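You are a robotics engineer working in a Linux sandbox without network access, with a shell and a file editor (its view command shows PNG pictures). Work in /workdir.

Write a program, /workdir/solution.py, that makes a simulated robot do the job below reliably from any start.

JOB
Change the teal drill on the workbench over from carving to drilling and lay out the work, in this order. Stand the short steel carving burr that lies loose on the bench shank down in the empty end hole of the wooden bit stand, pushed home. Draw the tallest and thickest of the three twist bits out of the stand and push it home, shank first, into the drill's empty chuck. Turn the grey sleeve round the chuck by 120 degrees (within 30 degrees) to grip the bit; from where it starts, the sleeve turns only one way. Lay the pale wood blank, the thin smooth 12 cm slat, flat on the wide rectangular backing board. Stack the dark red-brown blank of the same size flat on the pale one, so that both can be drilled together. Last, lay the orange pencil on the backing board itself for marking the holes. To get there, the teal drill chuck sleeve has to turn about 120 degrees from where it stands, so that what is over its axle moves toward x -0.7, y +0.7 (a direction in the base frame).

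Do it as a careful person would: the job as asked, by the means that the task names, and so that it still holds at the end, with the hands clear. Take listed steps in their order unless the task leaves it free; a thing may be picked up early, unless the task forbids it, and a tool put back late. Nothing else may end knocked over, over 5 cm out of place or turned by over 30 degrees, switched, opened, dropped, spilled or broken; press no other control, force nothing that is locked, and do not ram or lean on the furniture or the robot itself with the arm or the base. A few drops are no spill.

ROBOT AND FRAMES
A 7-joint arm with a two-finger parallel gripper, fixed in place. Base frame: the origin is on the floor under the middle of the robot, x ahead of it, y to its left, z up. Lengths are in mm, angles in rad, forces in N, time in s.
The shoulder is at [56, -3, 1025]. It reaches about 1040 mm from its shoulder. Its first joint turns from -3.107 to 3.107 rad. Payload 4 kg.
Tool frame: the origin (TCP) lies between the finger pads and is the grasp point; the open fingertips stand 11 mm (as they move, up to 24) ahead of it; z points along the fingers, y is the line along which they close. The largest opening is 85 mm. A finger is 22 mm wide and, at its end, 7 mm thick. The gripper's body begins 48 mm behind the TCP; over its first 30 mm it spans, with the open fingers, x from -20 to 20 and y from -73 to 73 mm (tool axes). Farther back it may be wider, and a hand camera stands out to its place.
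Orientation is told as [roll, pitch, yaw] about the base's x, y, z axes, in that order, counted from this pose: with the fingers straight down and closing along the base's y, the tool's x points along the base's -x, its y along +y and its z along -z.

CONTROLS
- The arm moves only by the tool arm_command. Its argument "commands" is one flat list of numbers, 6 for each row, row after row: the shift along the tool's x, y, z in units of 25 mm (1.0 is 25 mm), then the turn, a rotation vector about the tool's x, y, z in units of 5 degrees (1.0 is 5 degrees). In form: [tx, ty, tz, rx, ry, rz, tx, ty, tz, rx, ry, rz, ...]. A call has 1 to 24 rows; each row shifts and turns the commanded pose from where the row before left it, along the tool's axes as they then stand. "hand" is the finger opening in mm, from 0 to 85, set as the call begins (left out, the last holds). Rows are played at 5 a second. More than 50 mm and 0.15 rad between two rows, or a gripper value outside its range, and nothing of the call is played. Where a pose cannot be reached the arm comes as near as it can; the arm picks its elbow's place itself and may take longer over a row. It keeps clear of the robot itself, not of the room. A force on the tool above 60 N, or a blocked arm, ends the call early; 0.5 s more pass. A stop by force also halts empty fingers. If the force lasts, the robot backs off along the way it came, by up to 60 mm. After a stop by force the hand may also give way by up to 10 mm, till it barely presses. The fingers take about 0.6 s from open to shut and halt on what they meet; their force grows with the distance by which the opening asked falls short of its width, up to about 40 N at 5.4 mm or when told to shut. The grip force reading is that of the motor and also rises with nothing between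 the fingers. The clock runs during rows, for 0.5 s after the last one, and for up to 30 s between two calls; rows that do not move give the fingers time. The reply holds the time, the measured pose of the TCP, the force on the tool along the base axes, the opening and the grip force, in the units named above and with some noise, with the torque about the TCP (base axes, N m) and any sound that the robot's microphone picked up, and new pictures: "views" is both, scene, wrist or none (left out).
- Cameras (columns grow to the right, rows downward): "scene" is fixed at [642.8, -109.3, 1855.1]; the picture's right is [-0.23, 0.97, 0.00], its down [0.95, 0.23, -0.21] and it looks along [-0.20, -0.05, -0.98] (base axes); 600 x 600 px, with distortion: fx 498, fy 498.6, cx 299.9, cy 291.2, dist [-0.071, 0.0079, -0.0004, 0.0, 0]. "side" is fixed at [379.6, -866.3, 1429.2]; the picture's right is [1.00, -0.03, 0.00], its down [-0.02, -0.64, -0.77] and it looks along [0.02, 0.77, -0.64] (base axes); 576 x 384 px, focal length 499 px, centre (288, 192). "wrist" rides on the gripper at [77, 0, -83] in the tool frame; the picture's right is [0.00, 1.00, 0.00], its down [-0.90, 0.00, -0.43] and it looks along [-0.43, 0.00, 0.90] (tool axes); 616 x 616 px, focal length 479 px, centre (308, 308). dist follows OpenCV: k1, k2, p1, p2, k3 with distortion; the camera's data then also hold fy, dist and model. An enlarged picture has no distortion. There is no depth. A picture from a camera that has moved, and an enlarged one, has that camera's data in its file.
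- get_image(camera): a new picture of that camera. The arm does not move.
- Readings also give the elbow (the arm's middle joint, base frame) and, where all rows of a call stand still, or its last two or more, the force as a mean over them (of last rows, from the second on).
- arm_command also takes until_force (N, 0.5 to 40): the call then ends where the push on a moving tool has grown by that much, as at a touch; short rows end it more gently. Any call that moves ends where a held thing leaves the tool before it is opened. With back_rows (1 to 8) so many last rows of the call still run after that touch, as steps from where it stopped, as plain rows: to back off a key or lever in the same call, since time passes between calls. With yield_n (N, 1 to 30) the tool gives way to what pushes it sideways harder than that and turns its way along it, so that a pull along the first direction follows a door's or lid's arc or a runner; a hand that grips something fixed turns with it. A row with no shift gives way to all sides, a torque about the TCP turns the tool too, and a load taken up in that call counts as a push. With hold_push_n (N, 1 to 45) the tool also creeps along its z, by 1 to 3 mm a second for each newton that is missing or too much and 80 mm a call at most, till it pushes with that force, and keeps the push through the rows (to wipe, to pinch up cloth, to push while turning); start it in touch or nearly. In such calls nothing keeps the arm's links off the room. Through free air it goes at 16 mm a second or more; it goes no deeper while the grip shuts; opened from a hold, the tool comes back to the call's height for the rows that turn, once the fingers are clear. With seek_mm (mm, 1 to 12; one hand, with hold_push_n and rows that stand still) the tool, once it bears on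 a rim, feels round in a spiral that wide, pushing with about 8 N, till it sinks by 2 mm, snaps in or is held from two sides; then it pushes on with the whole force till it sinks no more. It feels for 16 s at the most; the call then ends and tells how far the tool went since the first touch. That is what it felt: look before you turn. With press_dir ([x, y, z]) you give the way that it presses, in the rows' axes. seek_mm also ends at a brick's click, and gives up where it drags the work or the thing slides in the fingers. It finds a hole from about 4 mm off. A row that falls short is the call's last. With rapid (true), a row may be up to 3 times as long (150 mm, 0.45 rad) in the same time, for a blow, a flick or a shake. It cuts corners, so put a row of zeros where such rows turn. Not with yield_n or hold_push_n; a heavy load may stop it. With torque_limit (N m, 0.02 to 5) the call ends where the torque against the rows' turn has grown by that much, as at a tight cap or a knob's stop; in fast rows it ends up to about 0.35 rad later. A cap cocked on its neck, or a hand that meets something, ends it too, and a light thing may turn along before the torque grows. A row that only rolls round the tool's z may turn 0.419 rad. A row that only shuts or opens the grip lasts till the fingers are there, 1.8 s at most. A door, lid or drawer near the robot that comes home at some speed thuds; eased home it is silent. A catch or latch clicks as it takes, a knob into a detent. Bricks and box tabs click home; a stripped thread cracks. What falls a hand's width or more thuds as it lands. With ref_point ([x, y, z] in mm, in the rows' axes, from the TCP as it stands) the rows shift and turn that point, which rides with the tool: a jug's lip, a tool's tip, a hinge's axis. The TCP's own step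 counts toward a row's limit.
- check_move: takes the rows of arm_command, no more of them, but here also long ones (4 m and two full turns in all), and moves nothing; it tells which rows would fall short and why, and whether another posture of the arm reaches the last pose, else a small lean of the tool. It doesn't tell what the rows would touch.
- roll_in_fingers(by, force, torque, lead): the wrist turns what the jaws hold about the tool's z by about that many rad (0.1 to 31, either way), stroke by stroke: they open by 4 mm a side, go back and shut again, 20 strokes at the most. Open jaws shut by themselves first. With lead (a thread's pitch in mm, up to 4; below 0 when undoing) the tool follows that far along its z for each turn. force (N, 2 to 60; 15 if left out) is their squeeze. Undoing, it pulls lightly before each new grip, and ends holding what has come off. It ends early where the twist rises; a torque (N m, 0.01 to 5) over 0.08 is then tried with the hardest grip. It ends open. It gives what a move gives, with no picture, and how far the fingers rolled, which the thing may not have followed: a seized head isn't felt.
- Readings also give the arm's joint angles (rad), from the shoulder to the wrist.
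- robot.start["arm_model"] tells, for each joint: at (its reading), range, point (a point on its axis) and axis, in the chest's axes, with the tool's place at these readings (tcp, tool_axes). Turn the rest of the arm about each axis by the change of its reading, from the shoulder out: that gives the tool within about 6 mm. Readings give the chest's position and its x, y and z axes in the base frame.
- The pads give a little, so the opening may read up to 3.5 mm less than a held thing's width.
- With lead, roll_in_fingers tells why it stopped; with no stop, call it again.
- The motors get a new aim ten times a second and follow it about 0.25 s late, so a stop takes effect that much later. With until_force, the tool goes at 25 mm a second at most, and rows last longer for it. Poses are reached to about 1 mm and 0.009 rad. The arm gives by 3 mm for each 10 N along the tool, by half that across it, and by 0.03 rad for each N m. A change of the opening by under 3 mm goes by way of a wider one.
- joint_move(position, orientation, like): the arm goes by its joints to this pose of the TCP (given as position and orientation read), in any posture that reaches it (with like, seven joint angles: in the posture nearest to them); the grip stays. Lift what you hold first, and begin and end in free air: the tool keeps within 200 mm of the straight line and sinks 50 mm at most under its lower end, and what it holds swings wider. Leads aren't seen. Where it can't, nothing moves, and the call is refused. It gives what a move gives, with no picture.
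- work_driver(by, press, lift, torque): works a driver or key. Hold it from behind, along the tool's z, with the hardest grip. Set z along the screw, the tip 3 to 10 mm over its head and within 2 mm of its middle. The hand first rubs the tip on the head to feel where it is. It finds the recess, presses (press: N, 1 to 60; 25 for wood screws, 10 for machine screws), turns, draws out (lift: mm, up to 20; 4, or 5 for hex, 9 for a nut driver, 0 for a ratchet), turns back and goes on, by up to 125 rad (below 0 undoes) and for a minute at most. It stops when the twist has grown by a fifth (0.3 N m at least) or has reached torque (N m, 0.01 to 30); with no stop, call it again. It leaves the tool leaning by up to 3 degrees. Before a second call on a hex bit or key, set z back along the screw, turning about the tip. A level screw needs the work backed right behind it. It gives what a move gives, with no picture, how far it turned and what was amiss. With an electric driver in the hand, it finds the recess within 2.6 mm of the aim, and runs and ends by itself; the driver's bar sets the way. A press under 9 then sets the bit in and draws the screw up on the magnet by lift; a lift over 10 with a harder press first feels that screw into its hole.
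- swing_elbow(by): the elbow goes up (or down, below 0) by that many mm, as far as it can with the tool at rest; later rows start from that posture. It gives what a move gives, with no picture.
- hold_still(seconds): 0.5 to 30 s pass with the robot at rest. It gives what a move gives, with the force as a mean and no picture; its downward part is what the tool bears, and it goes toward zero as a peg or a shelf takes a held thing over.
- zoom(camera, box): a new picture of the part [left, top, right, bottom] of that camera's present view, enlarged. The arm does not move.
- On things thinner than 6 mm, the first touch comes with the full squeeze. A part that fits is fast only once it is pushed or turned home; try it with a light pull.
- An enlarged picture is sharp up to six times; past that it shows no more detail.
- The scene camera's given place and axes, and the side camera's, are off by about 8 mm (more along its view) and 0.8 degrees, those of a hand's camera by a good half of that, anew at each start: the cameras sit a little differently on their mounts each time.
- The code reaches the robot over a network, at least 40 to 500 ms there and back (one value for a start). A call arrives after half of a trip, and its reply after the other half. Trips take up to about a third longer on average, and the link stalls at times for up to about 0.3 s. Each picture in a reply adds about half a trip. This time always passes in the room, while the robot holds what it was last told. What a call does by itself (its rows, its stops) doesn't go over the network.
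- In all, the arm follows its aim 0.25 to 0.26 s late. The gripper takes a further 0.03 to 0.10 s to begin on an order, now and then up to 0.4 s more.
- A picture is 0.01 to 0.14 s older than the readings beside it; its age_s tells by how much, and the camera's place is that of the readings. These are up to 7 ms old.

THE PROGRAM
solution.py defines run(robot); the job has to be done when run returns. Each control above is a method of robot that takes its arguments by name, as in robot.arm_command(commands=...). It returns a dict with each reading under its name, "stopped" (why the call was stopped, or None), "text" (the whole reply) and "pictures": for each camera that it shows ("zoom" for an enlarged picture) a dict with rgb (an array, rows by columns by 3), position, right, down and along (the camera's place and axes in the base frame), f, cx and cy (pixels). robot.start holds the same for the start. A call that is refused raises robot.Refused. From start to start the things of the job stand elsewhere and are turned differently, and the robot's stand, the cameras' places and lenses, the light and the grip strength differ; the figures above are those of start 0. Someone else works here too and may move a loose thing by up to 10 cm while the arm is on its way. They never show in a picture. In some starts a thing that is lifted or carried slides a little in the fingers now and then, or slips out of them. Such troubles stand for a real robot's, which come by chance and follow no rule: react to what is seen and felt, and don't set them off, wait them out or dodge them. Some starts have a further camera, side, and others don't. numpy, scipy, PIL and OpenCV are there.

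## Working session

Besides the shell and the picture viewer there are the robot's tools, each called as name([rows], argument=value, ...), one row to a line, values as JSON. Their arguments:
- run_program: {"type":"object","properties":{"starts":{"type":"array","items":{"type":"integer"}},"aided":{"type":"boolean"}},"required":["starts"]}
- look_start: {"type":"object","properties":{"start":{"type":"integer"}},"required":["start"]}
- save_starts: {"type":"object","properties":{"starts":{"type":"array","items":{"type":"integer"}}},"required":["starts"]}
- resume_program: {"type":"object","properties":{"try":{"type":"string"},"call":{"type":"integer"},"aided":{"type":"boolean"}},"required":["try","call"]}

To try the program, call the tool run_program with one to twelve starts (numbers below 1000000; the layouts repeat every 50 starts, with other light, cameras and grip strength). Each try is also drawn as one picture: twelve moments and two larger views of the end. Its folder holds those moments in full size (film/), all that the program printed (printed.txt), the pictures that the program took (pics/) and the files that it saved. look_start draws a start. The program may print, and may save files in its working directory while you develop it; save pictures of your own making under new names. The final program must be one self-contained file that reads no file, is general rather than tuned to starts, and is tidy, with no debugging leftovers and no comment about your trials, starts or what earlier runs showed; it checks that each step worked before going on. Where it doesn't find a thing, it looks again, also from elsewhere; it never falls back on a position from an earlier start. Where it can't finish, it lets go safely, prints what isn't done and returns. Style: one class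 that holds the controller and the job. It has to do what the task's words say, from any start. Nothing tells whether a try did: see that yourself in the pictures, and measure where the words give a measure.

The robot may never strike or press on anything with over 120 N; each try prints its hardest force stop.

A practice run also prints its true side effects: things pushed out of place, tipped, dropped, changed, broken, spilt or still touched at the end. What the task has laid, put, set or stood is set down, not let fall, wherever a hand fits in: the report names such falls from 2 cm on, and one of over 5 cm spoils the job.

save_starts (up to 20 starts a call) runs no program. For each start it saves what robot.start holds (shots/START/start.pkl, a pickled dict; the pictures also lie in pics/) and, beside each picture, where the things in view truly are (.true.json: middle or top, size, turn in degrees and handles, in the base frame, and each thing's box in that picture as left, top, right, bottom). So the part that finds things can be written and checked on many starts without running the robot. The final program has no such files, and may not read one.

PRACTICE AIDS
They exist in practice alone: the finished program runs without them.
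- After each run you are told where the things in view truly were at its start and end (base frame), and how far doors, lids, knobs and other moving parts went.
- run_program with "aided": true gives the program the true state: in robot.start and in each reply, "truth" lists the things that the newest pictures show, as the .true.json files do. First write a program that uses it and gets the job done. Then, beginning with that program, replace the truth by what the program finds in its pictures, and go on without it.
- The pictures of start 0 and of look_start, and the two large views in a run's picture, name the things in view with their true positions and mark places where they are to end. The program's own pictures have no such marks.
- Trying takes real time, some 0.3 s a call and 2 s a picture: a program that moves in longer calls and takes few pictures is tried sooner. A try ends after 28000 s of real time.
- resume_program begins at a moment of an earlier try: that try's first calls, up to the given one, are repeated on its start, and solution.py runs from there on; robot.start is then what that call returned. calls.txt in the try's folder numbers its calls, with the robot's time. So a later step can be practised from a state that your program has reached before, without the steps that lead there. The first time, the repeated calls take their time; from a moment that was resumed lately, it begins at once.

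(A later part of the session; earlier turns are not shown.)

run_program(starts=[181,164,200,203,219,221,223,225,231,238], aided=false)

```text
start 181: the program ran to its end; ended at 749 s after 368 calls; force stops 0; side effects: none; picture: runs/031_start181/film.png
truly, at the start (base frame, mm): carving burr middle [40.0, -404.0, 803.0], turned 28.0 degrees; fourth stand hole top [138.0, -480.0, 808.0], turned -90.0 degrees; thick drill bit middle [166.0, -480.0, 857.0], turned 180.0 degrees; teal drill chuck mouth top [4.0, -604.0, 835.0], turned 89.0 degrees; teal drill chuck sleeve middle [-9.0, -604.0, 835.0], turned to 0.0 degrees (shut 0.0, open 240.0); pale wood blank middle [340.0, -317.0, 809.0], turned 64.0 degrees; backing board top [450.0, -610.0, 822.0], turned -90.0 degrees; dark wood blank middle [397.0, -483.0, 809.0], turned 180.0 degrees; orange pencil middle [707.0, -308.0, 803.0], turned -146.0 degrees; vice screw bar middle [880.0, -259.0, 850.0], turned to 0.0 degrees (shut -2700.0, open 1350.0); thin drill bit middle [222.0, -480.0, 847.0], turned 180.0 degrees
truly, at the end (base frame, mm): carving burr middle [138.0, -480.0, 834.0], turned -3.0 degrees; fourth stand hole top [138.0, -480.0, 808.0], turned -90.0 degrees; thick drill bit middle [53.0, -604.0, 832.0], turned -163.0 degrees; teal drill chuck mouth top [4.0, -604.0, 835.0], turned 89.0 degrees; teal drill chuck sleeve middle [-9.0, -603.0, 835.0], turned to 118.6 degrees (shut 0.0, open 240.0); pale wood blank middle [349.0, -610.0, 831.0], turned 0.0 degrees; backing board top [450.0, -610.0, 822.0], turned -90.0 degrees; dark wood blank middle [348.0, -609.0, 849.0], turned -179.0 degrees; orange pencil middle [501.0, -591.0, 825.0], turned 180.0 degrees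; backing board middle [450.0, -610.0, 811.0], turned 180.0 degrees; wood paring middle [560.0, -715.0, 802.0], turned 10.0 degrees; thin drill bit middle [222.0, -480.0, 847.0], turned 180.0 degrees; sanding block middle [640.0, -780.0, 815.0], turned 180.0 degrees; medium drill bit middle [194.0, -480.0, 852.0], turned 180.0 degrees; open polish tin middle [490.0, -885.0, 814.0], turned -90.0 degrees; wood paring middle [780.0, -560.0, 802.0], turned -30.0 degrees
truly, parts that move: teal drill chuck sleeve turns from 0 (shut) to 240 (open) degrees: 0 at the start, 0 to 118.6 on the way, 118.6 at the end; vice screw bar turns from -2700 (shut) to 1350 (open) degrees: 0 at the start, 0 to 0 on the way, 0 at the end; teal drill chuck turns from 0 (shut) to 360 (open) degrees: 0 at the start, -0.1 to 0 on the way, -0.1 at the end; middle bench drawer slides from 0 (shut) to 360 (open) mm: 0 at the start, 0 to 0 on the way, 0 at the end; teal drill direction switch slides from 0 (shut) to 6 (open) mm: -0 at the start, -0 to -0 on the way, -0 at the end; teal drill trigger slides from 0 (shut) to 9 (open) mm: -0 at the start, -0 to -0 on the way, -0 at the end; teal drill lock button slides from 0 (shut) to 4 (open) mm: -0 at the start, -0 to -0 on the way, -0 at the end; vice jaw slides from -30 (shut) to 15 (open) mm: 0 at the start, 0 to 0 on the way, 0 at the end
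The job is done.
calls 369 cpu 101 MB 286

start 164: the program ran to its end; ended at 1008 s after 520 calls; force stops 0; side effects: none; picture: runs/031_start164/film.png
truly, at the start (base frame, mm): carving burr middle [40.0, -454.0, 803.0], turned 28.0 degrees; fourth stand hole top [138.0, -530.0, 808.0], turned -90.0 degrees; thick drill bit middle [166.0, -530.0, 857.0], turned 180.0 degrees; teal drill chuck mouth top [4.0, -654.0, 835.0], turned 89.0 degrees; teal drill chuck sleeve middle [-9.0, -654.0, 835.0], turned to 0.0 degrees (shut 0.0, open 240.0); pale wood blank middle [318.0, -449.0, 809.0], turned 112.0 degrees; backing board top [450.0, -660.0, 822.0], turned -90.0 degrees; dark wood blank middle [652.0, -443.0, 809.0], turned -131.0 degrees; orange pencil middle [467.0, -413.0, 803.0], turned 135.0 degrees; medium drill bit middle [194.0, -530.0, 852.0], turned 180.0 degrees; thin drill bit middle [222.0, -530.0, 847.0], turned 180.0 degrees; wooden bit stand middle [180.0, -530.0, 817.0], turned 180.0 degrees; teal drill chuck middle [1.0, -654.0, 835.0], turned to 0.0 degrees (shut 0.0, open 360.0); teal drill middle [-147.0, -730.0, 827.0], turned 0.0 degrees
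truly, at the end (base frame, mm): carving burr middle [136.0, -530.0, 834.0], turned -4.0 degrees; fourth stand hole top [138.0, -530.0, 808.0], turned -90.0 degrees; thick drill bit middle [53.0, -654.0, 832.0], turned -99.0 degrees; teal drill chuck mouth top [3.0, -654.0, 835.0], turned 89.0 degrees; teal drill chuck sleeve middle [-9.0, -654.0, 835.0], turned to 119.7 degrees (shut 0.0, open 240.0); pale wood blank middle [350.0, -641.0, 831.0], turned 180.0 degrees; backing board top [450.0, -660.0, 822.0], turned -90.0 degrees; dark wood blank middle [354.0, -640.0, 849.0], turned 0.0 degrees; orange pencil middle [500.0, -657.0, 825.0], turned 160.0 degrees; backing board middle [450.0, -660.0, 811.0], turned 180.0 degrees; wood paring middle [560.0, -765.0, 802.0], turned 10.0 degrees; sanding block middle [640.0, -830.0, 815.0], turned 180.0 degrees; thin drill bit middle [222.0, -530.0, 847.0], turned 180.0 degrees; medium drill bit middle [194.0, -530.0, 852.0], turned 180.0 degrees; open polish tin middle [490.0, -935.0, 814.0], turned -90.0 degrees; wood paring middle [780.0, -610.0, 802.0], turned -30.0 degrees
truly, parts that move: teal drill chuck sleeve turns from 0 (shut) to 240 (open) degrees: 0 at the start, 0 to 119.7 on the way, 119.7 at the end; teal drill chuck turns from 0 (shut) to 360 (open) degrees: 0 at the start, 0 to 0.3 on the way, 0.2 at the end; middle bench drawer slides from 0 (shut) to 360 (open) mm: 0 at the start, 0 to 0 on the way, 0 at the end; teal drill trigger slides from 0 (shut) to 9 (open) mm: -0 at the start, -0 to -0 on the way, -0 at the end; teal drill direction switch slides from 0 (shut) to 6 (open) mm: -0 at the start, -0 to -0 on the way, -0 at the end; teal drill lock button slides from 0 (shut) to 4 (open) mm: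 -0 at the start, -0 to -0 on the way, -0 at the end; vice jaw slides from -30 (shut) to 15 (open) mm: 0 at the start, 0 to 0 on the way, 0 at the end; vice screw bar turns from -2700 (shut) to 1350 (open) degrees: 0 at the start, 0 to 0 on the way, 0 at the end
stack_dark: the dark blank slipped out of the fingers
stack_dark: the dark blank slipped out of the fingers
lay_pencil: the pencil slipped out of the fingers
The job is done.
calls 520 cpu 120 MB 287

start 200: the program ran to its end; ended at 773 s after 357 calls; force stops 0; side effects: none; picture: runs/031_start200/film.png
truly, at the start (base frame, mm): carving burr middle [279.0, -292.0, 803.0], turned 73.0 degrees; fourth stand hole top [402.0, -277.0, 808.0], turned -45.0 degrees; thick drill bit middle [422.0, -257.0, 857.0], turned -135.0 degrees; teal drill chuck mouth top [394.0, -459.0, 835.0], turned 134.0 degrees; teal drill chuck sleeve middle [385.0, -468.0, 835.0], turned to 0.0 degrees (shut 0.0, open 240.0); pale wood blank middle [407.0, -71.0, 809.0], turned 92.0 degrees; backing board top [714.0, -148.0, 822.0], turned -45.0 degrees; dark wood blank middle [728.0, 101.0, 809.0], turned 105.0 degrees; orange pencil middle [605.0, -49.0, 803.0], turned -16.0 degrees; thin drill bit middle [461.0, -218.0, 847.0], turned -135.0 degrees; medium drill bit middle [441.0, -237.0, 852.0], turned -135.0 degrees
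truly, at the end (base frame, mm): carving burr middle [402.0, -278.0, 834.0], turned 25.0 degrees; fourth stand hole top [402.0, -277.0, 808.0], turned -45.0 degrees; thick drill bit middle [431.0, -426.0, 832.0], turned -119.0 degrees; teal drill chuck mouth top [395.0, -460.0, 835.0], turned 133.0 degrees; teal drill chuck sleeve middle [386.0, -468.0, 835.0], turned to 119.3 degrees (shut 0.0, open 240.0); pale wood blank middle [643.0, -219.0, 831.0], turned 45.0 degrees; backing board top [714.0, -148.0, 822.0], turned -45.0 degrees; dark wood blank middle [644.0, -216.0, 849.0], turned 45.0 degrees; orange pencil middle [749.0, -85.0, 825.0], turned 45.0 degrees; backing board middle [714.0, -148.0, 811.0], turned -135.0 degrees; wood paring middle [866.0, -145.0, 802.0], turned 55.0 degrees; sanding block middle [969.0, -134.0, 815.0], turned -135.0 degrees; thin drill bit middle [461.0, -218.0, 847.0], turned -135.0 degrees; medium drill bit middle [441.0, -237.0, 852.0], turned -135.0 degrees; open polish tin middle [937.0, -314.0, 814.0], turned -45.0 degrees; wood paring middle [622.0, -396.0, 802.0], turned -15.0 degrees
truly, parts that move: teal drill chuck sleeve turns from 0 (shut) to 240 (open) degrees: 0 at the start, 0 to 119.3 on the way, 119.3 at the end; teal drill chuck turns from 0 (shut) to 360 (open) degrees: 0 at the start, 0 to 0 on the way, -0 at the end; middle bench drawer slides from 0 (shut) to 360 (open) mm: 0 at the start, 0 to 0 on the way, 0 at the end; teal drill direction switch slides from 0 (shut) to 6 (open) mm: -0 at the start, -0 to -0 on the way, -0 at the end; teal drill trigger slides from 0 (shut) to 9 (open) mm: -0 at the start, -0 to -0 on the way, -0 at the end; teal drill lock button slides from 0 (shut) to 4 (open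) mm: -0 at the start, -0 to -0 on the way, -0 at the end; vice jaw slides from -30 (shut) to 15 (open) mm: 0 at the start, 0 to 0 on the way, 0 at the end; vice screw bar turns from -2700 (shut) to 1350 (open) degrees: 0 at the start, 0 to 0 on the way, 0 at the end
The job is done.
calls 358 cpu 90 MB 286

start 203: the program ran to its end; ended at 720 s after 366 calls; force stops 0; side effects: none; picture: runs/031_start203/film.png
truly, at the start (base frame, mm): carving burr middle [40.0, -454.0, 803.0], turned 28.0 degrees; fourth stand hole top [138.0, -530.0, 808.0], turned -90.0 degrees; thick drill bit middle [166.0, -530.0, 857.0], turned 180.0 degrees; teal drill chuck mouth top [4.0, -654.0, 835.0], turned 89.0 degrees; teal drill chuck sleeve middle [-9.0, -654.0, 835.0], turned to 0.0 degrees (shut 0.0, open 240.0); pale wood blank middle [275.0, -422.0, 809.0], turned 49.0 degrees; backing board top [450.0, -660.0, 822.0], turned -90.0 degrees; dark wood blank middle [422.0, -454.0, 809.0], turned 151.0 degrees; orange pencil middle [531.0, -473.0, 803.0], turned 96.0 degrees; medium drill bit middle [194.0, -530.0, 852.0], turned 180.0 degrees; thin drill bit middle [222.0, -530.0, 847.0], turned 180.0 degrees; wooden bit stand middle [180.0, -530.0, 817.0], turned 180.0 degrees; teal drill chuck middle [1.0, -654.0, 835.0], turned to 0.0 degrees (shut 0.0, open 360.0); teal drill middle [-147.0, -730.0, 827.0], turned 0.0 degrees; middle bench drawer middle [180.0, -532.0, 656.0], slid to 0.0 (shut 0.0, open 360.0); wood paring middle [210.0, -770.0, 802.0], turned -60.0 degrees
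truly, at the end (base frame, mm): fourth stand hole top [138.0, -529.0, 808.0], turned -90.0 degrees; thick drill bit middle [53.0, -655.0, 832.0], turned -100.0 degrees; teal drill chuck mouth top [4.0, -654.0, 835.0], turned 88.0 degrees; teal drill chuck sleeve middle [-9.0, -654.0, 835.0], turned to 120.7 degrees (shut 0.0, open 240.0); pale wood blank middle [348.0, -639.0, 831.0], turned 0.0 degrees; backing board top [450.0, -660.0, 822.0], turned -90.0 degrees; dark wood blank middle [350.0, -639.0, 849.0], turned 180.0 degrees; orange pencil middle [501.0, -656.0, 825.0], turned 160.0 degrees; backing board middle [450.0, -660.0, 811.0], turned 180.0 degrees; wood paring middle [560.0, -765.0, 802.0], turned 10.0 degrees; sanding block middle [640.0, -830.0, 815.0], turned 180.0 degrees; open polish tin middle [490.0, -935.0, 814.0], turned -90.0 degrees; wood paring middle [780.0, -610.0, 802.0], turned -30.0 degrees; wood paring middle [210.0, -770.0, 802.0], turned -60.0 degrees; wooden bit stand middle [180.0, -530.0, 817.0], turned 180.0 degrees; paint brush middle [320.0, -930.0, 808.0], turned 180.0 degrees
truly, parts that move: teal drill chuck sleeve turns from 0 (shut) to 240 (open) degrees: 0 at the start, 0 to 120.7 on the way, 120.7 at the end; teal drill chuck turns from 0 (shut) to 360 (open) degrees: 0 at the start, 0 to 0.1 on the way, -0 at the end; middle bench drawer slides from 0 (shut) to 360 (open) mm: 0 at the start, 0 to 0 on the way, 0 at the end; teal drill trigger slides from 0 (shut) to 9 (open) mm: -0 at the start, -0 to -0 on the way, -0 at the end; teal drill direction switch slides from 0 (shut) to 6 (open) mm: -0 at the start, -0 to -0 on the way, -0 at the end; teal drill lock button slides from 0 (shut) to 4 (open) mm: -0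 at the start, -0 to -0 on the way, -0 at the end; left bench drawer slides from 0 (shut) to 360 (open) mm: 0 at the start, 0 to 0 on the way, 0 at the end; vice jaw slides from -30 (shut) to 15 (open) mm: 0 at the start, 0 to 0 on the way, 0 at the end
The job is done.
calls 366 cpu 88 MB 288

start 219: the program ran to its end; ended at 794 s after 423 calls; force stops 0; side effects: none; picture: runs/031_start219/film.png
truly, at the start (base frame, mm): carving burr middle [40.0, -354.0, 803.0], turned 28.0 degrees; fourth stand hole top [138.0, -430.0, 808.0], turned -90.0 degrees; thick drill bit middle [166.0, -430.0, 857.0], turned 180.0 degrees; teal drill chuck mouth top [4.0, -554.0, 835.0], turned 89.0 degrees; teal drill chuck sleeve middle [-9.0, -554.0, 835.0], turned to 0.0 degrees (shut 0.0, open 240.0); pale wood blank middle [296.0, -305.0, 809.0], turned 9.0 degrees; backing board top [450.0, -560.0, 822.0], turned -90.0 degrees; dark wood blank middle [430.0, -416.0, 809.0], turned -79.0 degrees; orange pencil middle [660.0, -263.0, 803.0], turned 151.0 degrees; teal drill chuck middle [1.0, -554.0, 835.0], turned to 0.0 degrees (shut 0.0, open 360.0); medium drill bit middle [194.0, -430.0, 852.0], turned -180.0 degrees; wooden bit stand middle [180.0, -430.0, 817.0], turned 180.0 degrees; thin drill bit middle [222.0, -430.0, 847.0], turned 180.0 degrees; teal drill middle [-147.0, -630.0, 827.0], turned 0.0 degrees; quench tin middle [-355.0, -520.0, 848.0], turned -90.0 degrees; wood paring middle [210.0, -670.0, 802.0], turned -60.0 degrees
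truly, at the end (base frame, mm): carving burr middle [138.0, -430.0, 834.0], turned -13.0 degrees; fourth stand hole top [138.0, -430.0, 808.0], turned -90.0 degrees; thick drill bit middle [53.0, -555.0, 832.0], turned 16.0 degrees; teal drill chuck mouth top [4.0, -554.0, 835.0], turned 88.0 degrees; teal drill chuck sleeve middle [-9.0, -554.0, 835.0], turned to 120.4 degrees (shut 0.0, open 240.0); pale wood blank middle [349.0, -559.0, 831.0], turned 0.0 degrees; backing board top [450.0, -560.0, 822.0], turned -90.0 degrees; dark wood blank middle [348.0, -558.0, 849.0], turned -180.0 degrees; orange pencil middle [502.0, -556.0, 825.0], turned 160.0 degrees; backing board middle [450.0, -560.0, 811.0], turned 180.0 degrees; wood paring middle [560.0, -665.0, 802.0], turned 10.0 degrees; sanding block middle [640.0, -730.0, 815.0], turned 180.0 degrees; medium drill bit middle [194.0, -430.0, 852.0], turned 180.0 degrees; open polish tin middle [490.0, -835.0, 814.0], turned -90.0 degrees; wood paring middle [210.0, -670.0, 802.0], turned -60.0 degrees; wood paring middle [780.0, -510.0, 802.0], turned -30.0 degrees
truly, parts that move: teal drill chuck sleeve turns from 0 (shut) to 240 (open) degrees: 0 at the start, 0 to 120.4 on the way, 120.4 at the end; teal drill chuck turns from 0 (shut) to 360 (open) degrees: 0 at the start, -0.1 to 0 on the way, -0.1 at the end; middle bench drawer slides from 0 (shut) to 360 (open) mm: 0 at the start, 0 to 0 on the way, 0 at the end; teal drill direction switch slides from 0 (shut) to 6 (open) mm: -0 at the start, -0 to -0 on the way, -0 at the end; teal drill trigger slides from 0 (shut) to 9 (open) mm: -0 at the start, -0 to -0 on the way, -0 at the end; teal drill lock button slides from 0 (shut) to 4 (open) mm: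 -0 at the start, -0 to -0 on the way, -0 at the end; left bench drawer slides from 0 (shut) to 360 (open) mm: 0 at the start, 0 to 0 on the way, 0 at the end; vice screw bar turns from -2700 (shut) to 1350 (open) degrees: 0 at the start, 0 to 0 on the way, 0 at the end
The job is done.
calls 424 cpu 121 MB 287

start 221: the program ran to its end; ended at 758 s after 367 calls; force stops 0; side effects: none; picture: runs/031_start221/film.png
truly, at the start (base frame, mm): carving burr middle [314.0, -328.0, 803.0], turned 73.0 degrees; fourth stand hole top [437.0, -313.0, 808.0], turned -45.0 degrees; thick drill bit middle [457.0, -293.0, 857.0], turned -135.0 degrees; teal drill chuck mouth top [430.0, -495.0, 835.0], turned 134.0 degrees; teal drill chuck sleeve middle [421.0, -504.0, 835.0], turned to 0.0 degrees (shut 0.0, open 240.0); pale wood blank middle [431.0, -188.0, 809.0], turned 64.0 degrees; backing board top [750.0, -184.0, 822.0], turned -45.0 degrees; dark wood blank middle [601.0, -24.0, 809.0], turned -58.0 degrees; orange pencil middle [726.0, 33.0, 803.0], turned 124.0 degrees; thin drill bit middle [496.0, -253.0, 847.0], turned -135.0 degrees; medium drill bit middle [477.0, -273.0, 852.0], turned -135.0 degrees; wooden bit stand middle [467.0, -283.0, 817.0], turned -135.0 degrees
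truly, at the end (base frame, mm): carving burr middle [437.0, -311.0, 834.0], turned 28.0 degrees; fourth stand hole top [437.0, -313.0, 808.0], turned -45.0 degrees; thick drill bit middle [466.0, -461.0, 832.0], turned -71.0 degrees; teal drill chuck mouth top [430.0, -496.0, 835.0], turned 134.0 degrees; teal drill chuck sleeve middle [421.0, -505.0, 835.0], turned to 119.5 degrees (shut 0.0, open 240.0); pale wood blank middle [680.0, -256.0, 831.0], turned 45.0 degrees; backing board top [750.0, -184.0, 822.0], turned -45.0 degrees; dark wood blank middle [673.0, -263.0, 849.0], turned -135.0 degrees; orange pencil middle [786.0, -147.0, 825.0], turned -135.0 degrees; backing board middle [750.0, -184.0, 811.0], turned -135.0 degrees; wood paring middle [902.0, -180.0, 802.0], turned 55.0 degrees; sanding block middle [1004.0, -170.0, 815.0], turned -135.0 degrees; thin drill bit middle [496.0, -253.0, 847.0], turned -135.0 degrees; medium drill bit middle [477.0, -273.0, 852.0], turned -135.0 degrees; open polish tin middle [972.0, -350.0, 814.0], turned -45.0 degrees; wood paring middle [658.0, -431.0, 802.0], turned -15.0 degrees
truly, parts that move: teal drill chuck sleeve turns from 0 (shut) to 240 (open) degrees: 0 at the start, 0 to 119.5 on the way, 119.5 at the end; teal drill chuck turns from 0 (shut) to 360 (open) degrees: 0 at the start, -0.1 to 0 on the way, -0.1 at the end; middle bench drawer slides from 0 (shut) to 360 (open) mm: 0 at the start, 0 to 0 on the way, 0 at the end; teal drill direction switch slides from 0 (shut) to 6 (open) mm: -0 at the start, -0 to -0 on the way, -0 at the end; teal drill trigger slides from 0 (shut) to 9 (open) mm: -0 at the start, -0 to -0 on the way, -0 at the end; teal drill lock button slides from 0 (shut) to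 4 (open) mm: -0 at the start, -0 to -0 on the way, -0 at the end; vice jaw slides from -30 (shut) to 15 (open) mm: 0 at the start, 0 to 0 on the way, 0 at the end; vice screw bar turns from -2700 (shut) to 1350 (open) degrees: 0 at the start, 0 to 0 on the way, 0 at the end
The job is done.
calls 368 cpu 84 MB 287

start 223: the program ran to its end; ended at 736 s after 366 calls; force stops 0; side effects: none; picture: runs/031_start223/film.png
truly, at the start (base frame, mm): carving burr middle [40.0, -354.0, 803.0], turned 28.0 degrees; fourth stand hole top [138.0, -430.0, 808.0], turned -90.0 degrees; thick drill bit middle [166.0, -430.0, 857.0], turned 180.0 degrees; teal drill chuck mouth top [4.0, -554.0, 835.0], turned 89.0 degrees; teal drill chuck sleeve middle [-9.0, -554.0, 835.0], turned to 0.0 degrees (shut 0.0, open 240.0); pale wood blank middle [240.0, -280.0, 809.0], turned 145.0 degrees; backing board top [450.0, -560.0, 822.0], turned -90.0 degrees; dark wood blank middle [453.0, -349.0, 809.0], turned 82.0 degrees; orange pencil middle [559.0, -441.0, 803.0], turned -3.0 degrees; teal drill chuck middle [1.0, -554.0, 835.0], turned to 0.0 degrees (shut 0.0, open 360.0); teal drill middle [-147.0, -630.0, 827.0], turned 0.0 degrees; medium drill bit middle [194.0, -430.0, 852.0], turned 180.0 degrees; wooden bit stand middle [180.0, -430.0, 817.0], turned 180.0 degrees; thin drill bit middle [222.0, -430.0, 847.0], turned 180.0 degrees; teal drill trigger middle [-187.0, -618.0, 828.0], slid to -0.0 (shut 0.0, open 9.0); wood paring middle [210.0, -670.0, 802.0], turned -60.0 degrees
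truly, at the end (base frame, mm): carving burr middle [137.0, -429.0, 834.0], turned -8.0 degrees; fourth stand hole top [138.0, -430.0, 808.0], turned -90.0 degrees; thick drill bit middle [53.0, -555.0, 832.0], turned 64.0 degrees; teal drill chuck mouth top [4.0, -554.0, 835.0], turned 88.0 degrees; teal drill chuck sleeve middle [-9.0, -554.0, 835.0], turned to 119.1 degrees (shut 0.0, open 240.0); pale wood blank middle [350.0, -561.0, 831.0], turned -180.0 degrees; backing board top [450.0, -560.0, 822.0], turned -90.0 degrees; dark wood blank middle [350.0, -561.0, 849.0], turned 0.0 degrees; orange pencil middle [519.0, -564.0, 825.0], turned -20.0 degrees; backing board middle [450.0, -560.0, 811.0], turned 180.0 degrees; wood paring middle [560.0, -665.0, 802.0], turned 10.0 degrees; sanding block middle [640.0, -730.0, 815.0], turned 180.0 degrees; medium drill bit middle [194.0, -430.0, 852.0], turned 180.0 degrees; open polish tin middle [490.0, -835.0, 814.0], turned -90.0 degrees; wood paring middle [210.0, -670.0, 802.0], turned -60.0 degrees; wood paring middle [780.0, -510.0, 802.0], turned -30.0 degrees
truly, parts that move: teal drill chuck sleeve turns from 0 (shut) to 240 (open) degrees: 0 at the start, 0 to 119.1 on the way, 119.1 at the end; teal drill chuck turns from 0 (shut) to 360 (open) degrees: 0 at the start, -0.1 to 0 on the way, -0.1 at the end; teal drill trigger slides from 0 (shut) to 9 (open) mm: -0 at the start, -0 to -0 on the way, -0 at the end; middle bench drawer slides from 0 (shut) to 360 (open) mm: 0 at the start, 0 to 0 on the way, 0 at the end; teal drill direction switch slides from 0 (shut) to 6 (open) mm: -0 at the start, -0 to -0 on the way, -0 at the end; teal drill lock button slides from 0 (shut) to 4 (open) mm: -0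 at the start, -0 to -0 on the way, -0 at the end; left bench drawer slides from 0 (shut) to 360 (open) mm: 0 at the start, 0 to 0 on the way, 0 at the end; right bench drawer slides from 0 (shut) to 360 (open) mm: 0 at the start, 0 to 0 on the way, 0 at the end
The job is done.
calls 367 cpu 93 MB 286

start 225: the program ran to its end; ended at 669 s after 354 calls; force stops 0; side effects: none; picture: runs/031_start225/film.png
truly, at the start (base frame, mm): carving burr middle [40.0, -404.0, 803.0], turned 28.0 degrees; fourth stand hole top [138.0, -480.0, 808.0], turned -90.0 degrees; thick drill bit middle [166.0, -480.0, 857.0], turned 180.0 degrees; teal drill chuck mouth top [4.0, -604.0, 835.0], turned 89.0 degrees; teal drill chuck sleeve middle [-9.0, -604.0, 835.0], turned to 0.0 degrees (shut 0.0, open 240.0); pale wood blank middle [280.0, -406.0, 809.0], turned -90.0 degrees; backing board top [450.0, -610.0, 822.0], turned -90.0 degrees; dark wood blank middle [492.0, -324.0, 809.0], turned 87.0 degrees; orange pencil middle [389.0, -322.0, 803.0], turned -31.0 degrees; thin drill bit middle [222.0, -480.0, 847.0], turned 180.0 degrees; medium drill bit middle [194.0, -480.0, 852.0], turned -180.0 degrees; wooden bit stand middle [180.0, -480.0, 817.0], turned 180.0 degrees
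truly, at the end (base frame, mm): carving burr middle [139.0, -479.0, 834.0], turned -15.0 degrees; fourth stand hole top [138.0, -480.0, 808.0], turned -90.0 degrees; thick drill bit middle [53.0, -605.0, 832.0], turned 16.0 degrees; teal drill chuck mouth top [4.0, -604.0, 835.0], turned 88.0 degrees; teal drill chuck sleeve middle [-9.0, -604.0, 835.0], turned to 118.8 degrees (shut 0.0, open 240.0); pale wood blank middle [350.0, -609.0, 831.0], turned -180.0 degrees; backing board top [450.0, -610.0, 822.0], turned -90.0 degrees; dark wood blank middle [348.0, -608.0, 849.0], turned 1.0 degrees; orange pencil middle [519.0, -614.0, 825.0], turned -20.0 degrees; backing board middle [450.0, -610.0, 811.0], turned -180.0 degrees; wood paring middle [560.0, -715.0, 802.0], turned 10.0 degrees; sanding block middle [640.0, -780.0, 815.0], turned 180.0 degrees; medium drill bit middle [194.0, -480.0, 852.0], turned -180.0 degrees; open polish tin middle [490.0, -885.0, 814.0], turned -90.0 degrees; wood paring middle [210.0, -720.0, 802.0], turned -60.0 degrees; wood paring middle [780.0, -560.0, 802.0], turned -30.0 degrees
truly, parts that move: teal drill chuck sleeve turns from 0 (shut) to 240 (open) degrees: 0 at the start, 0 to 118.8 on the way, 118.8 at the end; teal drill chuck turns from 0 (shut) to 360 (open) degrees: 0 at the start, -0.1 to 0 on the way, -0.1 at the end; middle bench drawer slides from 0 (shut) to 360 (open) mm: 0 at the start, 0 to 0 on the way, 0 at the end; teal drill direction switch slides from 0 (shut) to 6 (open) mm: -0 at the start, -0 to -0 on the way, -0 at the end; teal drill trigger slides from 0 (shut) to 9 (open) mm: -0 at the start, -0 to -0 on the way, -0 at the end; teal drill lock button slides from 0 (shut) to 4 (open) mm: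 -0 at the start, -0 to -0 on the way, -0 at the end; vice screw bar turns from -2700 (shut) to 1350 (open) degrees: 0 at the start, 0 to 0 on the way, 0 at the end; vice jaw slides from -30 (shut) to 15 (open) mm: 0 at the start, 0 to 0 on the way, 0 at the end
The job is done.
calls 355 cpu 85 MB 287

start 231: the program ran to its end; ended at 706 s after 359 calls; force stops 0; side effects: none; picture: runs/031_start231/film.png
truly, at the start (base frame, mm): carving burr middle [40.0, -404.0, 803.0], turned 28.0 degrees; fourth stand hole top [138.0, -480.0, 808.0], turned -90.0 degrees; thick drill bit middle [166.0, -480.0, 857.0], turned 180.0 degrees; teal drill chuck mouth top [4.0, -604.0, 835.0], turned 89.0 degrees; teal drill chuck sleeve middle [-9.0, -604.0, 835.0], turned to 0.0 degrees (shut 0.0, open 240.0); pale wood blank middle [340.0, -317.0, 809.0], turned 64.0 degrees; backing board top [450.0, -610.0, 822.0], turned -90.0 degrees; dark wood blank middle [397.0, -483.0, 809.0], turned 180.0 degrees; orange pencil middle [707.0, -308.0, 803.0], turned -146.0 degrees; medium drill bit middle [194.0, -480.0, 852.0], turned 180.0 degrees; wooden bit stand middle [180.0, -480.0, 817.0], turned 180.0 degrees
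truly, at the end (base frame, mm): carving burr middle [139.0, -481.0, 834.0], turned -12.0 degrees; fourth stand hole top [138.0, -480.0, 808.0], turned -90.0 degrees; thick drill bit middle [53.0, -604.0, 832.0], turned 65.0 degrees; teal drill chuck mouth top [4.0, -604.0, 835.0], turned 89.0 degrees; teal drill chuck sleeve middle [-9.0, -604.0, 835.0], turned to 119.3 degrees (shut 0.0, open 240.0); pale wood blank middle [348.0, -611.0, 831.0], turned 0.0 degrees; backing board top [450.0, -610.0, 822.0], turned -90.0 degrees; dark wood blank middle [351.0, -611.0, 849.0], turned -180.0 degrees; orange pencil middle [501.0, -610.0, 825.0], turned 180.0 degrees; backing board middle [450.0, -610.0, 811.0], turned 180.0 degrees; wood paring middle [560.0, -715.0, 802.0], turned 10.0 degrees; sanding block middle [640.0, -780.0, 815.0], turned 180.0 degrees; medium drill bit middle [194.0, -480.0, 852.0], turned 180.0 degrees; open polish tin middle [490.0, -885.0, 814.0], turned -90.0 degrees; wood paring middle [210.0, -720.0, 802.0], turned -60.0 degrees; wood paring middle [780.0, -560.0, 802.0], turned -30.0 degrees
truly, parts that move: teal drill chuck sleeve turns from 0 (shut) to 240 (open) degrees: 0 at the start, 0 to 119.3 on the way, 119.3 at the end; teal drill chuck turns from 0 (shut) to 360 (open) degrees: 0 at the start, -0.1 to 0 on the way, -0.1 at the end; middle bench drawer slides from 0 (shut) to 360 (open) mm: 0 at the start, 0 to 0 on the way, 0 at the end; teal drill direction switch slides from 0 (shut) to 6 (open) mm: -0 at the start, -0 to -0 on the way, -0 at the end; teal drill trigger slides from 0 (shut) to 9 (open) mm: -0 at the start, -0 to -0 on the way, -0 at the end; teal drill lock button slides from 0 (shut) to 4 (open) mm: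 -0 at the start, -0 to -0 on the way, -0 at the end; vice screw bar turns from -2700 (shut) to 1350 (open) degrees: 0 at the start, 0 to 0 on the way, 0 at the end; vice jaw slides from -30 (shut) to 15 (open) mm: 0 at the start, 0 to 0 on the way, 0 at the end
The job is done.
calls 360 cpu 93 MB 286

start 238: the program ran to its end; ended at 1135 s after 509 calls; force stops 0; side effects: none; picture: runs/031_start238/film.png
truly, at the start (base frame, mm): carving burr middle [90.0, -404.0, 803.0], turned 28.0 degrees; fourth stand hole top [188.0, -480.0, 808.0], turned -90.0 degrees; thick drill bit middle [216.0, -480.0, 857.0], turned 180.0 degrees; teal drill chuck mouth top [54.0, -604.0, 835.0], turned 89.0 degrees; teal drill chuck sleeve middle [41.0, -604.0, 835.0], turned to 0.0 degrees (shut 0.0, open 240.0); pale wood blank middle [279.0, -372.0, 809.0], turned 96.0 degrees; backing board top [500.0, -610.0, 822.0], turned -90.0 degrees; dark wood blank middle [530.0, -352.0, 809.0], turned -145.0 degrees; orange pencil middle [751.0, -387.0, 803.0], turned -77.0 degrees; medium drill bit middle [244.0, -480.0, 852.0], turned 180.0 degrees
truly, at the end (base frame, mm): carving burr middle [188.0, -479.0, 834.0], turned 16.0 degrees; fourth stand hole top [188.0, -480.0, 808.0], turned -90.0 degrees; thick drill bit middle [103.0, -606.0, 832.0], turned 80.0 degrees; teal drill chuck mouth top [54.0, -605.0, 835.0], turned 88.0 degrees; teal drill chuck sleeve middle [41.0, -604.0, 835.0], turned to 120.0 degrees (shut 0.0, open 240.0); pale wood blank middle [398.0, -610.0, 831.0], turned 0.0 degrees; backing board top [500.0, -610.0, 822.0], turned -90.0 degrees; dark wood blank middle [398.0, -610.0, 849.0], turned -180.0 degrees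; orange pencil middle [569.0, -611.0, 825.0], turned 0.0 degrees; backing board middle [500.0, -610.0, 811.0], turned 180.0 degrees; wood paring middle [610.0, -715.0, 802.0], turned 10.0 degrees; sanding block middle [690.0, -780.0, 815.0], turned 180.0 degrees; medium drill bit middle [244.0, -480.0, 852.0], turned 180.0 degrees; open polish tin middle [540.0, -885.0, 814.0], turned -90.0 degrees; wood paring middle [830.0, -560.0, 802.0], turned -30.0 degrees; wood paring middle [260.0, -720.0, 802.0], turned -60.0 degrees
truly, parts that move: teal drill chuck sleeve turns from 0 (shut) to 240 (open) degrees: 0 at the start, 0 to 120.1 on the way, 120 at the end; teal drill chuck turns from 0 (shut) to 360 (open) degrees: 0 at the start, 0 to 0 on the way, -0 at the end; middle bench drawer slides from 0 (shut) to 360 (open) mm: 0 at the start, 0 to 0 on the way, 0 at the end; teal drill direction switch slides from 0 (shut) to 6 (open) mm: -0 at the start, -0 to -0 on the way, -0 at the end; teal drill trigger slides from 0 (shut) to 9 (open) mm: -0 at the start, -0 to -0 on the way, -0 at the end; teal drill lock button slides from 0 (shut) to 4 (open) mm: -0 at the start, -0 to -0 on the way, -0 at the end; vice screw bar turns from -2700 (shut) to 1350 (open) degrees: 0 at the start, 0 to 0 on the way, 0 at the end; vice jaw slides from -30 (shut) to 15 (open) mm: 0 at the start, 0 to 0 on the way, 0 at the end
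lay_pale: the pale blank is no longer where it was
lay_pale: the pale blank slipped out of the fingers
lay_pale: the pale blank slipped out of the fingers
The job is done.
calls 510 cpu 124 MB 288
```

```bash
cd /workdir; ls; ls runs | tail -15; grep -E '^(STEP|FOUND|MEAS|WATCH|LOAD|INS|SETB|  fit|  search)' runs/031_start221/diag.txt | cut -c1-230 | tail -70
```

```text
dev
pics
runs
shots
solution.py
src
start0
030_start185
030_start186
030_start187
030_start189
030_start214
031_start164
031_start181
031_start200
031_start203
031_start219
031_start221
031_start223
031_start225
031_start231
031_start238
  search pale blank wrist [(0.65, [431.0, -187.0]), (0.23, [344.0, -336.0]), (0.22, [555.0, -193.0]), (0.2, [629.0, -231.0])] 0s
  fit pale blank 1 (5.0, 4.0, 0.0, 0.0, 0.0, 3.0) 0.81 moved [ 4.5 -3.2  0. ] [0. 0. 0.]
  fit pale blank 1 (5.0, 4.0, 0.0, 0.0, 0.0, 3.0) 0.81 moved [-9.5 -3.2  0. ] [0. 0. 0.]
  fit pale blank 1 (5.0, 4.0, 0.0, 0.0, 0.0, 3.0) 0.81 moved [18.5 -3.2  0. ] [0.  0.  0.1]
FOUND pale blank [ 431.7 -188.2  818. ] no truth
  fit pale blank 1 (0.5, 1.5, 1.0, 0.0, 0.0, 1.5) 0.77 moved [ 0.3 -0.  -0.1] [ 0.   0.  -0.1]
WATCH pale blank no truth
  fit pale blank 1 (0.5, 1.5, 1.0, 0.0, 0.0, 1.5) 0.77 moved [ 0.1  0.2 -0.1] [ 0.   0.  -0.1]
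WATCH pale blank no truth
  fit pale blank 1 (2.0, 0.5, 1.0, 0.0, 0.5, 0.5) 0.58 moved [ 0.6 -0.2  0.2] [-0.  -0.6  0.1]
  fit pale blank 1 (4.0, 0.5, 6.0, 0.0, 1.5, 0.5) 0.63 moved [0.5 0.1 1.9] [ 0.  -2.6  0.5]
LOAD pale blank was no truth NOW no truth
  search pale blank wrist [(0.46, [679.0, -259.0]), (0.23, [627.0, -399.0]), (0.23, [642.0, -299.0]), (0.22, [700.0, -304.0])] 0s
  fit pale blank 1 (5.0, 4.0, 0.0, 0.0, 0.0, 3.0) 0.75 moved [-0.6 -0.4  0. ] [0.  0.  0.1]
  fit pale blank 1 (5.0, 4.0, 0.0, 0.0, 0.0, 3.0) 0.75 moved [-14.6  -0.4   0. ] [0.  0.  0.1]
  fit pale blank 1 (5.0, 4.0, 0.0, 0.0, 0.0, 3.0) 0.75 moved [13.4 -0.4  0. ] [0.  0.  0.1]
FOUND pale blank [ 680.2 -255.9  840. ] no truth
STEP stack_dark 0
  search dark blank wrist [(0.82, [602.0, -24.0])] 0s
  fit dark blank 1 (5.0, 4.0, 0.0, 0.0, 0.0, 3.0) 0.80 moved [ 1.7 -5.3  0. ] [0.  0.  0.2]
  fit dark blank 1 (5.0, 4.0, 0.0, 0.0, 0.0, 3.0) 0.80 moved [-12.3  -5.3   0. ] [0.  0.  0.2]
  fit dark blank 1 (5.0, 4.0, 0.0, 0.0, 0.0, 3.0) 0.80 moved [15.6 -5.2  0. ] [0.  0.  0.2]
FOUND dark blank [601.5 -24.  818. ] no truth
  fit dark blank 1 (0.5, 1.5, 1.0, 0.0, 0.0, 1.5) 0.82 moved [ 0.7  0.6 -0.7] [0.  0.  0.1]
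WATCH dark blank no truth
  fit dark blank 1 (0.5, 1.5, 1.0, 0.0, 0.0, 1.5) 0.81 moved [ 0.9 -0.2 -0.9] [ 0.  0. -0.]
WATCH dark blank no truth
  search pale blank wrist [(0.27, [677.0, -266.0]), (0.23, [733.0, -277.0]), (0.19, [640.0, -230.0]), (0.18, [820.0, -186.0])] 0s
  fit pale blank 1 (5.0, 4.0, 0.0, 0.0, 0.0, 3.0) 0.65 moved [-8.2  0.5  0. ] [0. 0. 0.]
  fit pale blank 1 (5.0, 4.0, 0.0, 0.0, 0.0, 3.0) 0.62 moved [-14.1   0.6   0. ] [ 0.   0.  -0.2]
  fit pale blank 1 (5.0, 4.0, 0.0, 0.0, 0.0, 3.0) 0.65 moved [5.7 0.6 0. ] [ 0.  0. -0.]
FOUND pale blank [ 673.9 -261.4  840. ] no truth
  fit dark blank 1 (2.0, 0.5, 1.0, 0.0, 0.5, 0.5) 0.83 moved [ 0.  0. -0.] [ 0.  -0.5 -0. ]
  fit dark blank 1 (4.0, 0.5, 6.0, 0.0, 1.5, 0.5) 0.84 moved [ 0.1  0.  -0.2] [-0.  -0.8 -0.1]
LOAD dark blank was no truth NOW no truth
  search dark blank wrist [(0.39, [667.0, -268.0])] 0s
  fit dark blank 1 (5.0, 4.0, 0.0, 0.0, 0.0, 3.0) 0.81 moved [-1.5 -0.2  0. ] [0.  0.  0.1]
  fit dark blank 1 (5.0, 4.0, 0.0, 0.0, 0.0, 3.0) 0.81 moved [-15.5  -0.2   0. ] [0.  0.  0.1]
  fit dark blank 1 (5.0, 4.0, 0.0, 0.0, 0.0, 3.0) 0.81 moved [12.5 -0.2  0. ] [0.  0.  0.1]
FOUND dark blank [ 673.4 -263.2  858. ] no truth
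STEP lay_pencil 0
  search board wrist [(0.27, [687.0, -125.0]), (0.27, [857.0, -78.0]), (0.24, [643.0, -171.0]), (0.22, [747.0, -184.0])] 1s
  fit board 1 (5.0, 4.0, 0.0, 0.0, 0.0, 3.0) 0.65 moved [-0.5  0.2  0. ] [0.  0.  0.1]
  fit board 1 (5.0, 4.0, 0.0, 0.0, 0.0, 3.0) 0.65 moved [-14.4   0.2   0. ] [0.  0.  0.1]
  fit board 1 (5.0, 4.0, 0.0, 0.0, 0.0, 3.0) 0.65 moved [13.5  0.2  0. ] [0.  0.  0.1]
FOUND board [ 749.8 -184.   822. ] no truth
  search pencil wrist [(0.54, [729.0, 35.0]), (0.39, [727.0, -117.0]), (0.33, [782.0, -62.0]), (0.28, [863.0, 142.0])] 0s
  fit pencil 1 (6.0, 2.0, 0.0, 0.0, 0.0, 4.0) 0.87 moved [ 3.3 -4.4  0. ] [0.  0.  0.2]
  fit pencil 1 (6.0, 2.0, 0.0, 0.0, 0.0, 4.0) 0.87 moved [-3.3  4.4  0. ] [0.  0.  0.2]
  fit pencil 1 (6.0, 2.0, 0.0, 0.0, 0.0, 4.0) 0.81 moved [ 3.4 -8.   0. ] [0.  0.  0.9]
  fit pencil 1 (6.0, 2.0, 0.0, 0.0, 0.0, 4.0) 0.87 moved [-3.3  8.4  0. ] [0.  0.  0.2]
  fit pencil 1 (6.0, 2.0, 0.0, 0.0, 0.0, 4.0) 0.87 moved [ 3.3 -0.4  0. ] [0.  0.  0.2]
  fit pencil 1 (6.0, 2.0, 0.0, 0.0, 0.0, 4.0) 0.87 moved [-3.3  0.4  0. ] [0.  0.  0.2]
FOUND pencil [731.8  25.7 803.5] no truth
  fit pencil 1 (0.5, 1.5, 1.0, 0.0, 0.0, 1.5) 0.87 moved [-0.1 -0.4  0.3] [ 0.   0.  -0.1]
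WATCH pencil no truth
  fit pencil 1 (0.5, 1.5, 1.0, 0.0, 0.0, 1.5) 0.90 moved [-0.1 -0.1  0.2] [0.  0.  0.1]
WATCH pencil no truth
  fit pencil 1 (1.0, 0.5, 0.5, 0.0, 2.0, 1.0) 0.86 moved [-0.7 -0.3  0. ] [-0.   0.1  0.2]
  fit pencil 1 (5.0, 0.5, 3.0, 0.0, 8.0, 3.0) 0.86 moved [-0.8 -0.2  3.4] [-0.   2.6  0.1]
LOAD pencil was no truth NOW no truth
  search pencil wrist [(0.87, [785.0, -145.0]), (0.34, [884.0, -149.0]), (0.29, [700.0, -133.0]), (0.28, [658.0, -176.0])] 1s
  fit pencil 1 (6.0, 2.0, 0.0, 0.0, 0.0, 4.0) 0.80 moved [ 1.3 -0.1  0. ] [0.  0.  0.1]
  fit pencil 1 (6.0, 2.0, 0.0, 0.0, 0.0, 4.0) 0.80 moved [-1.3  0.1  0. ] [0.  0.  0.1]
  fit pencil 1 (6.0, 2.0, 0.0, 0.0, 0.0, 4.0) 0.80 moved [ 1.3 -4.1  0. ] [0. 0. 0.]
  fit pencil 1 (6.0, 2.0, 0.0, 0.0, 0.0, 4.0) 0.80 moved [-1.3  4.1  0. ] [0. 0. 0.]
  fit pencil 1 (6.0, 2.0, 0.0, 0.0, 0.0, 4.0) 0.80 moved [1.3 3.8 0. ] [0. 0. 0.]
  fit pencil 1 (6.0, 2.0, 0.0, 0.0, 0.0, 4.0) 0.80 moved [-1.3 -3.8  0. ] [0. 0. 0.]
FOUND pencil [ 793.  -140.   825.5] no truth
STEP rise 0
```

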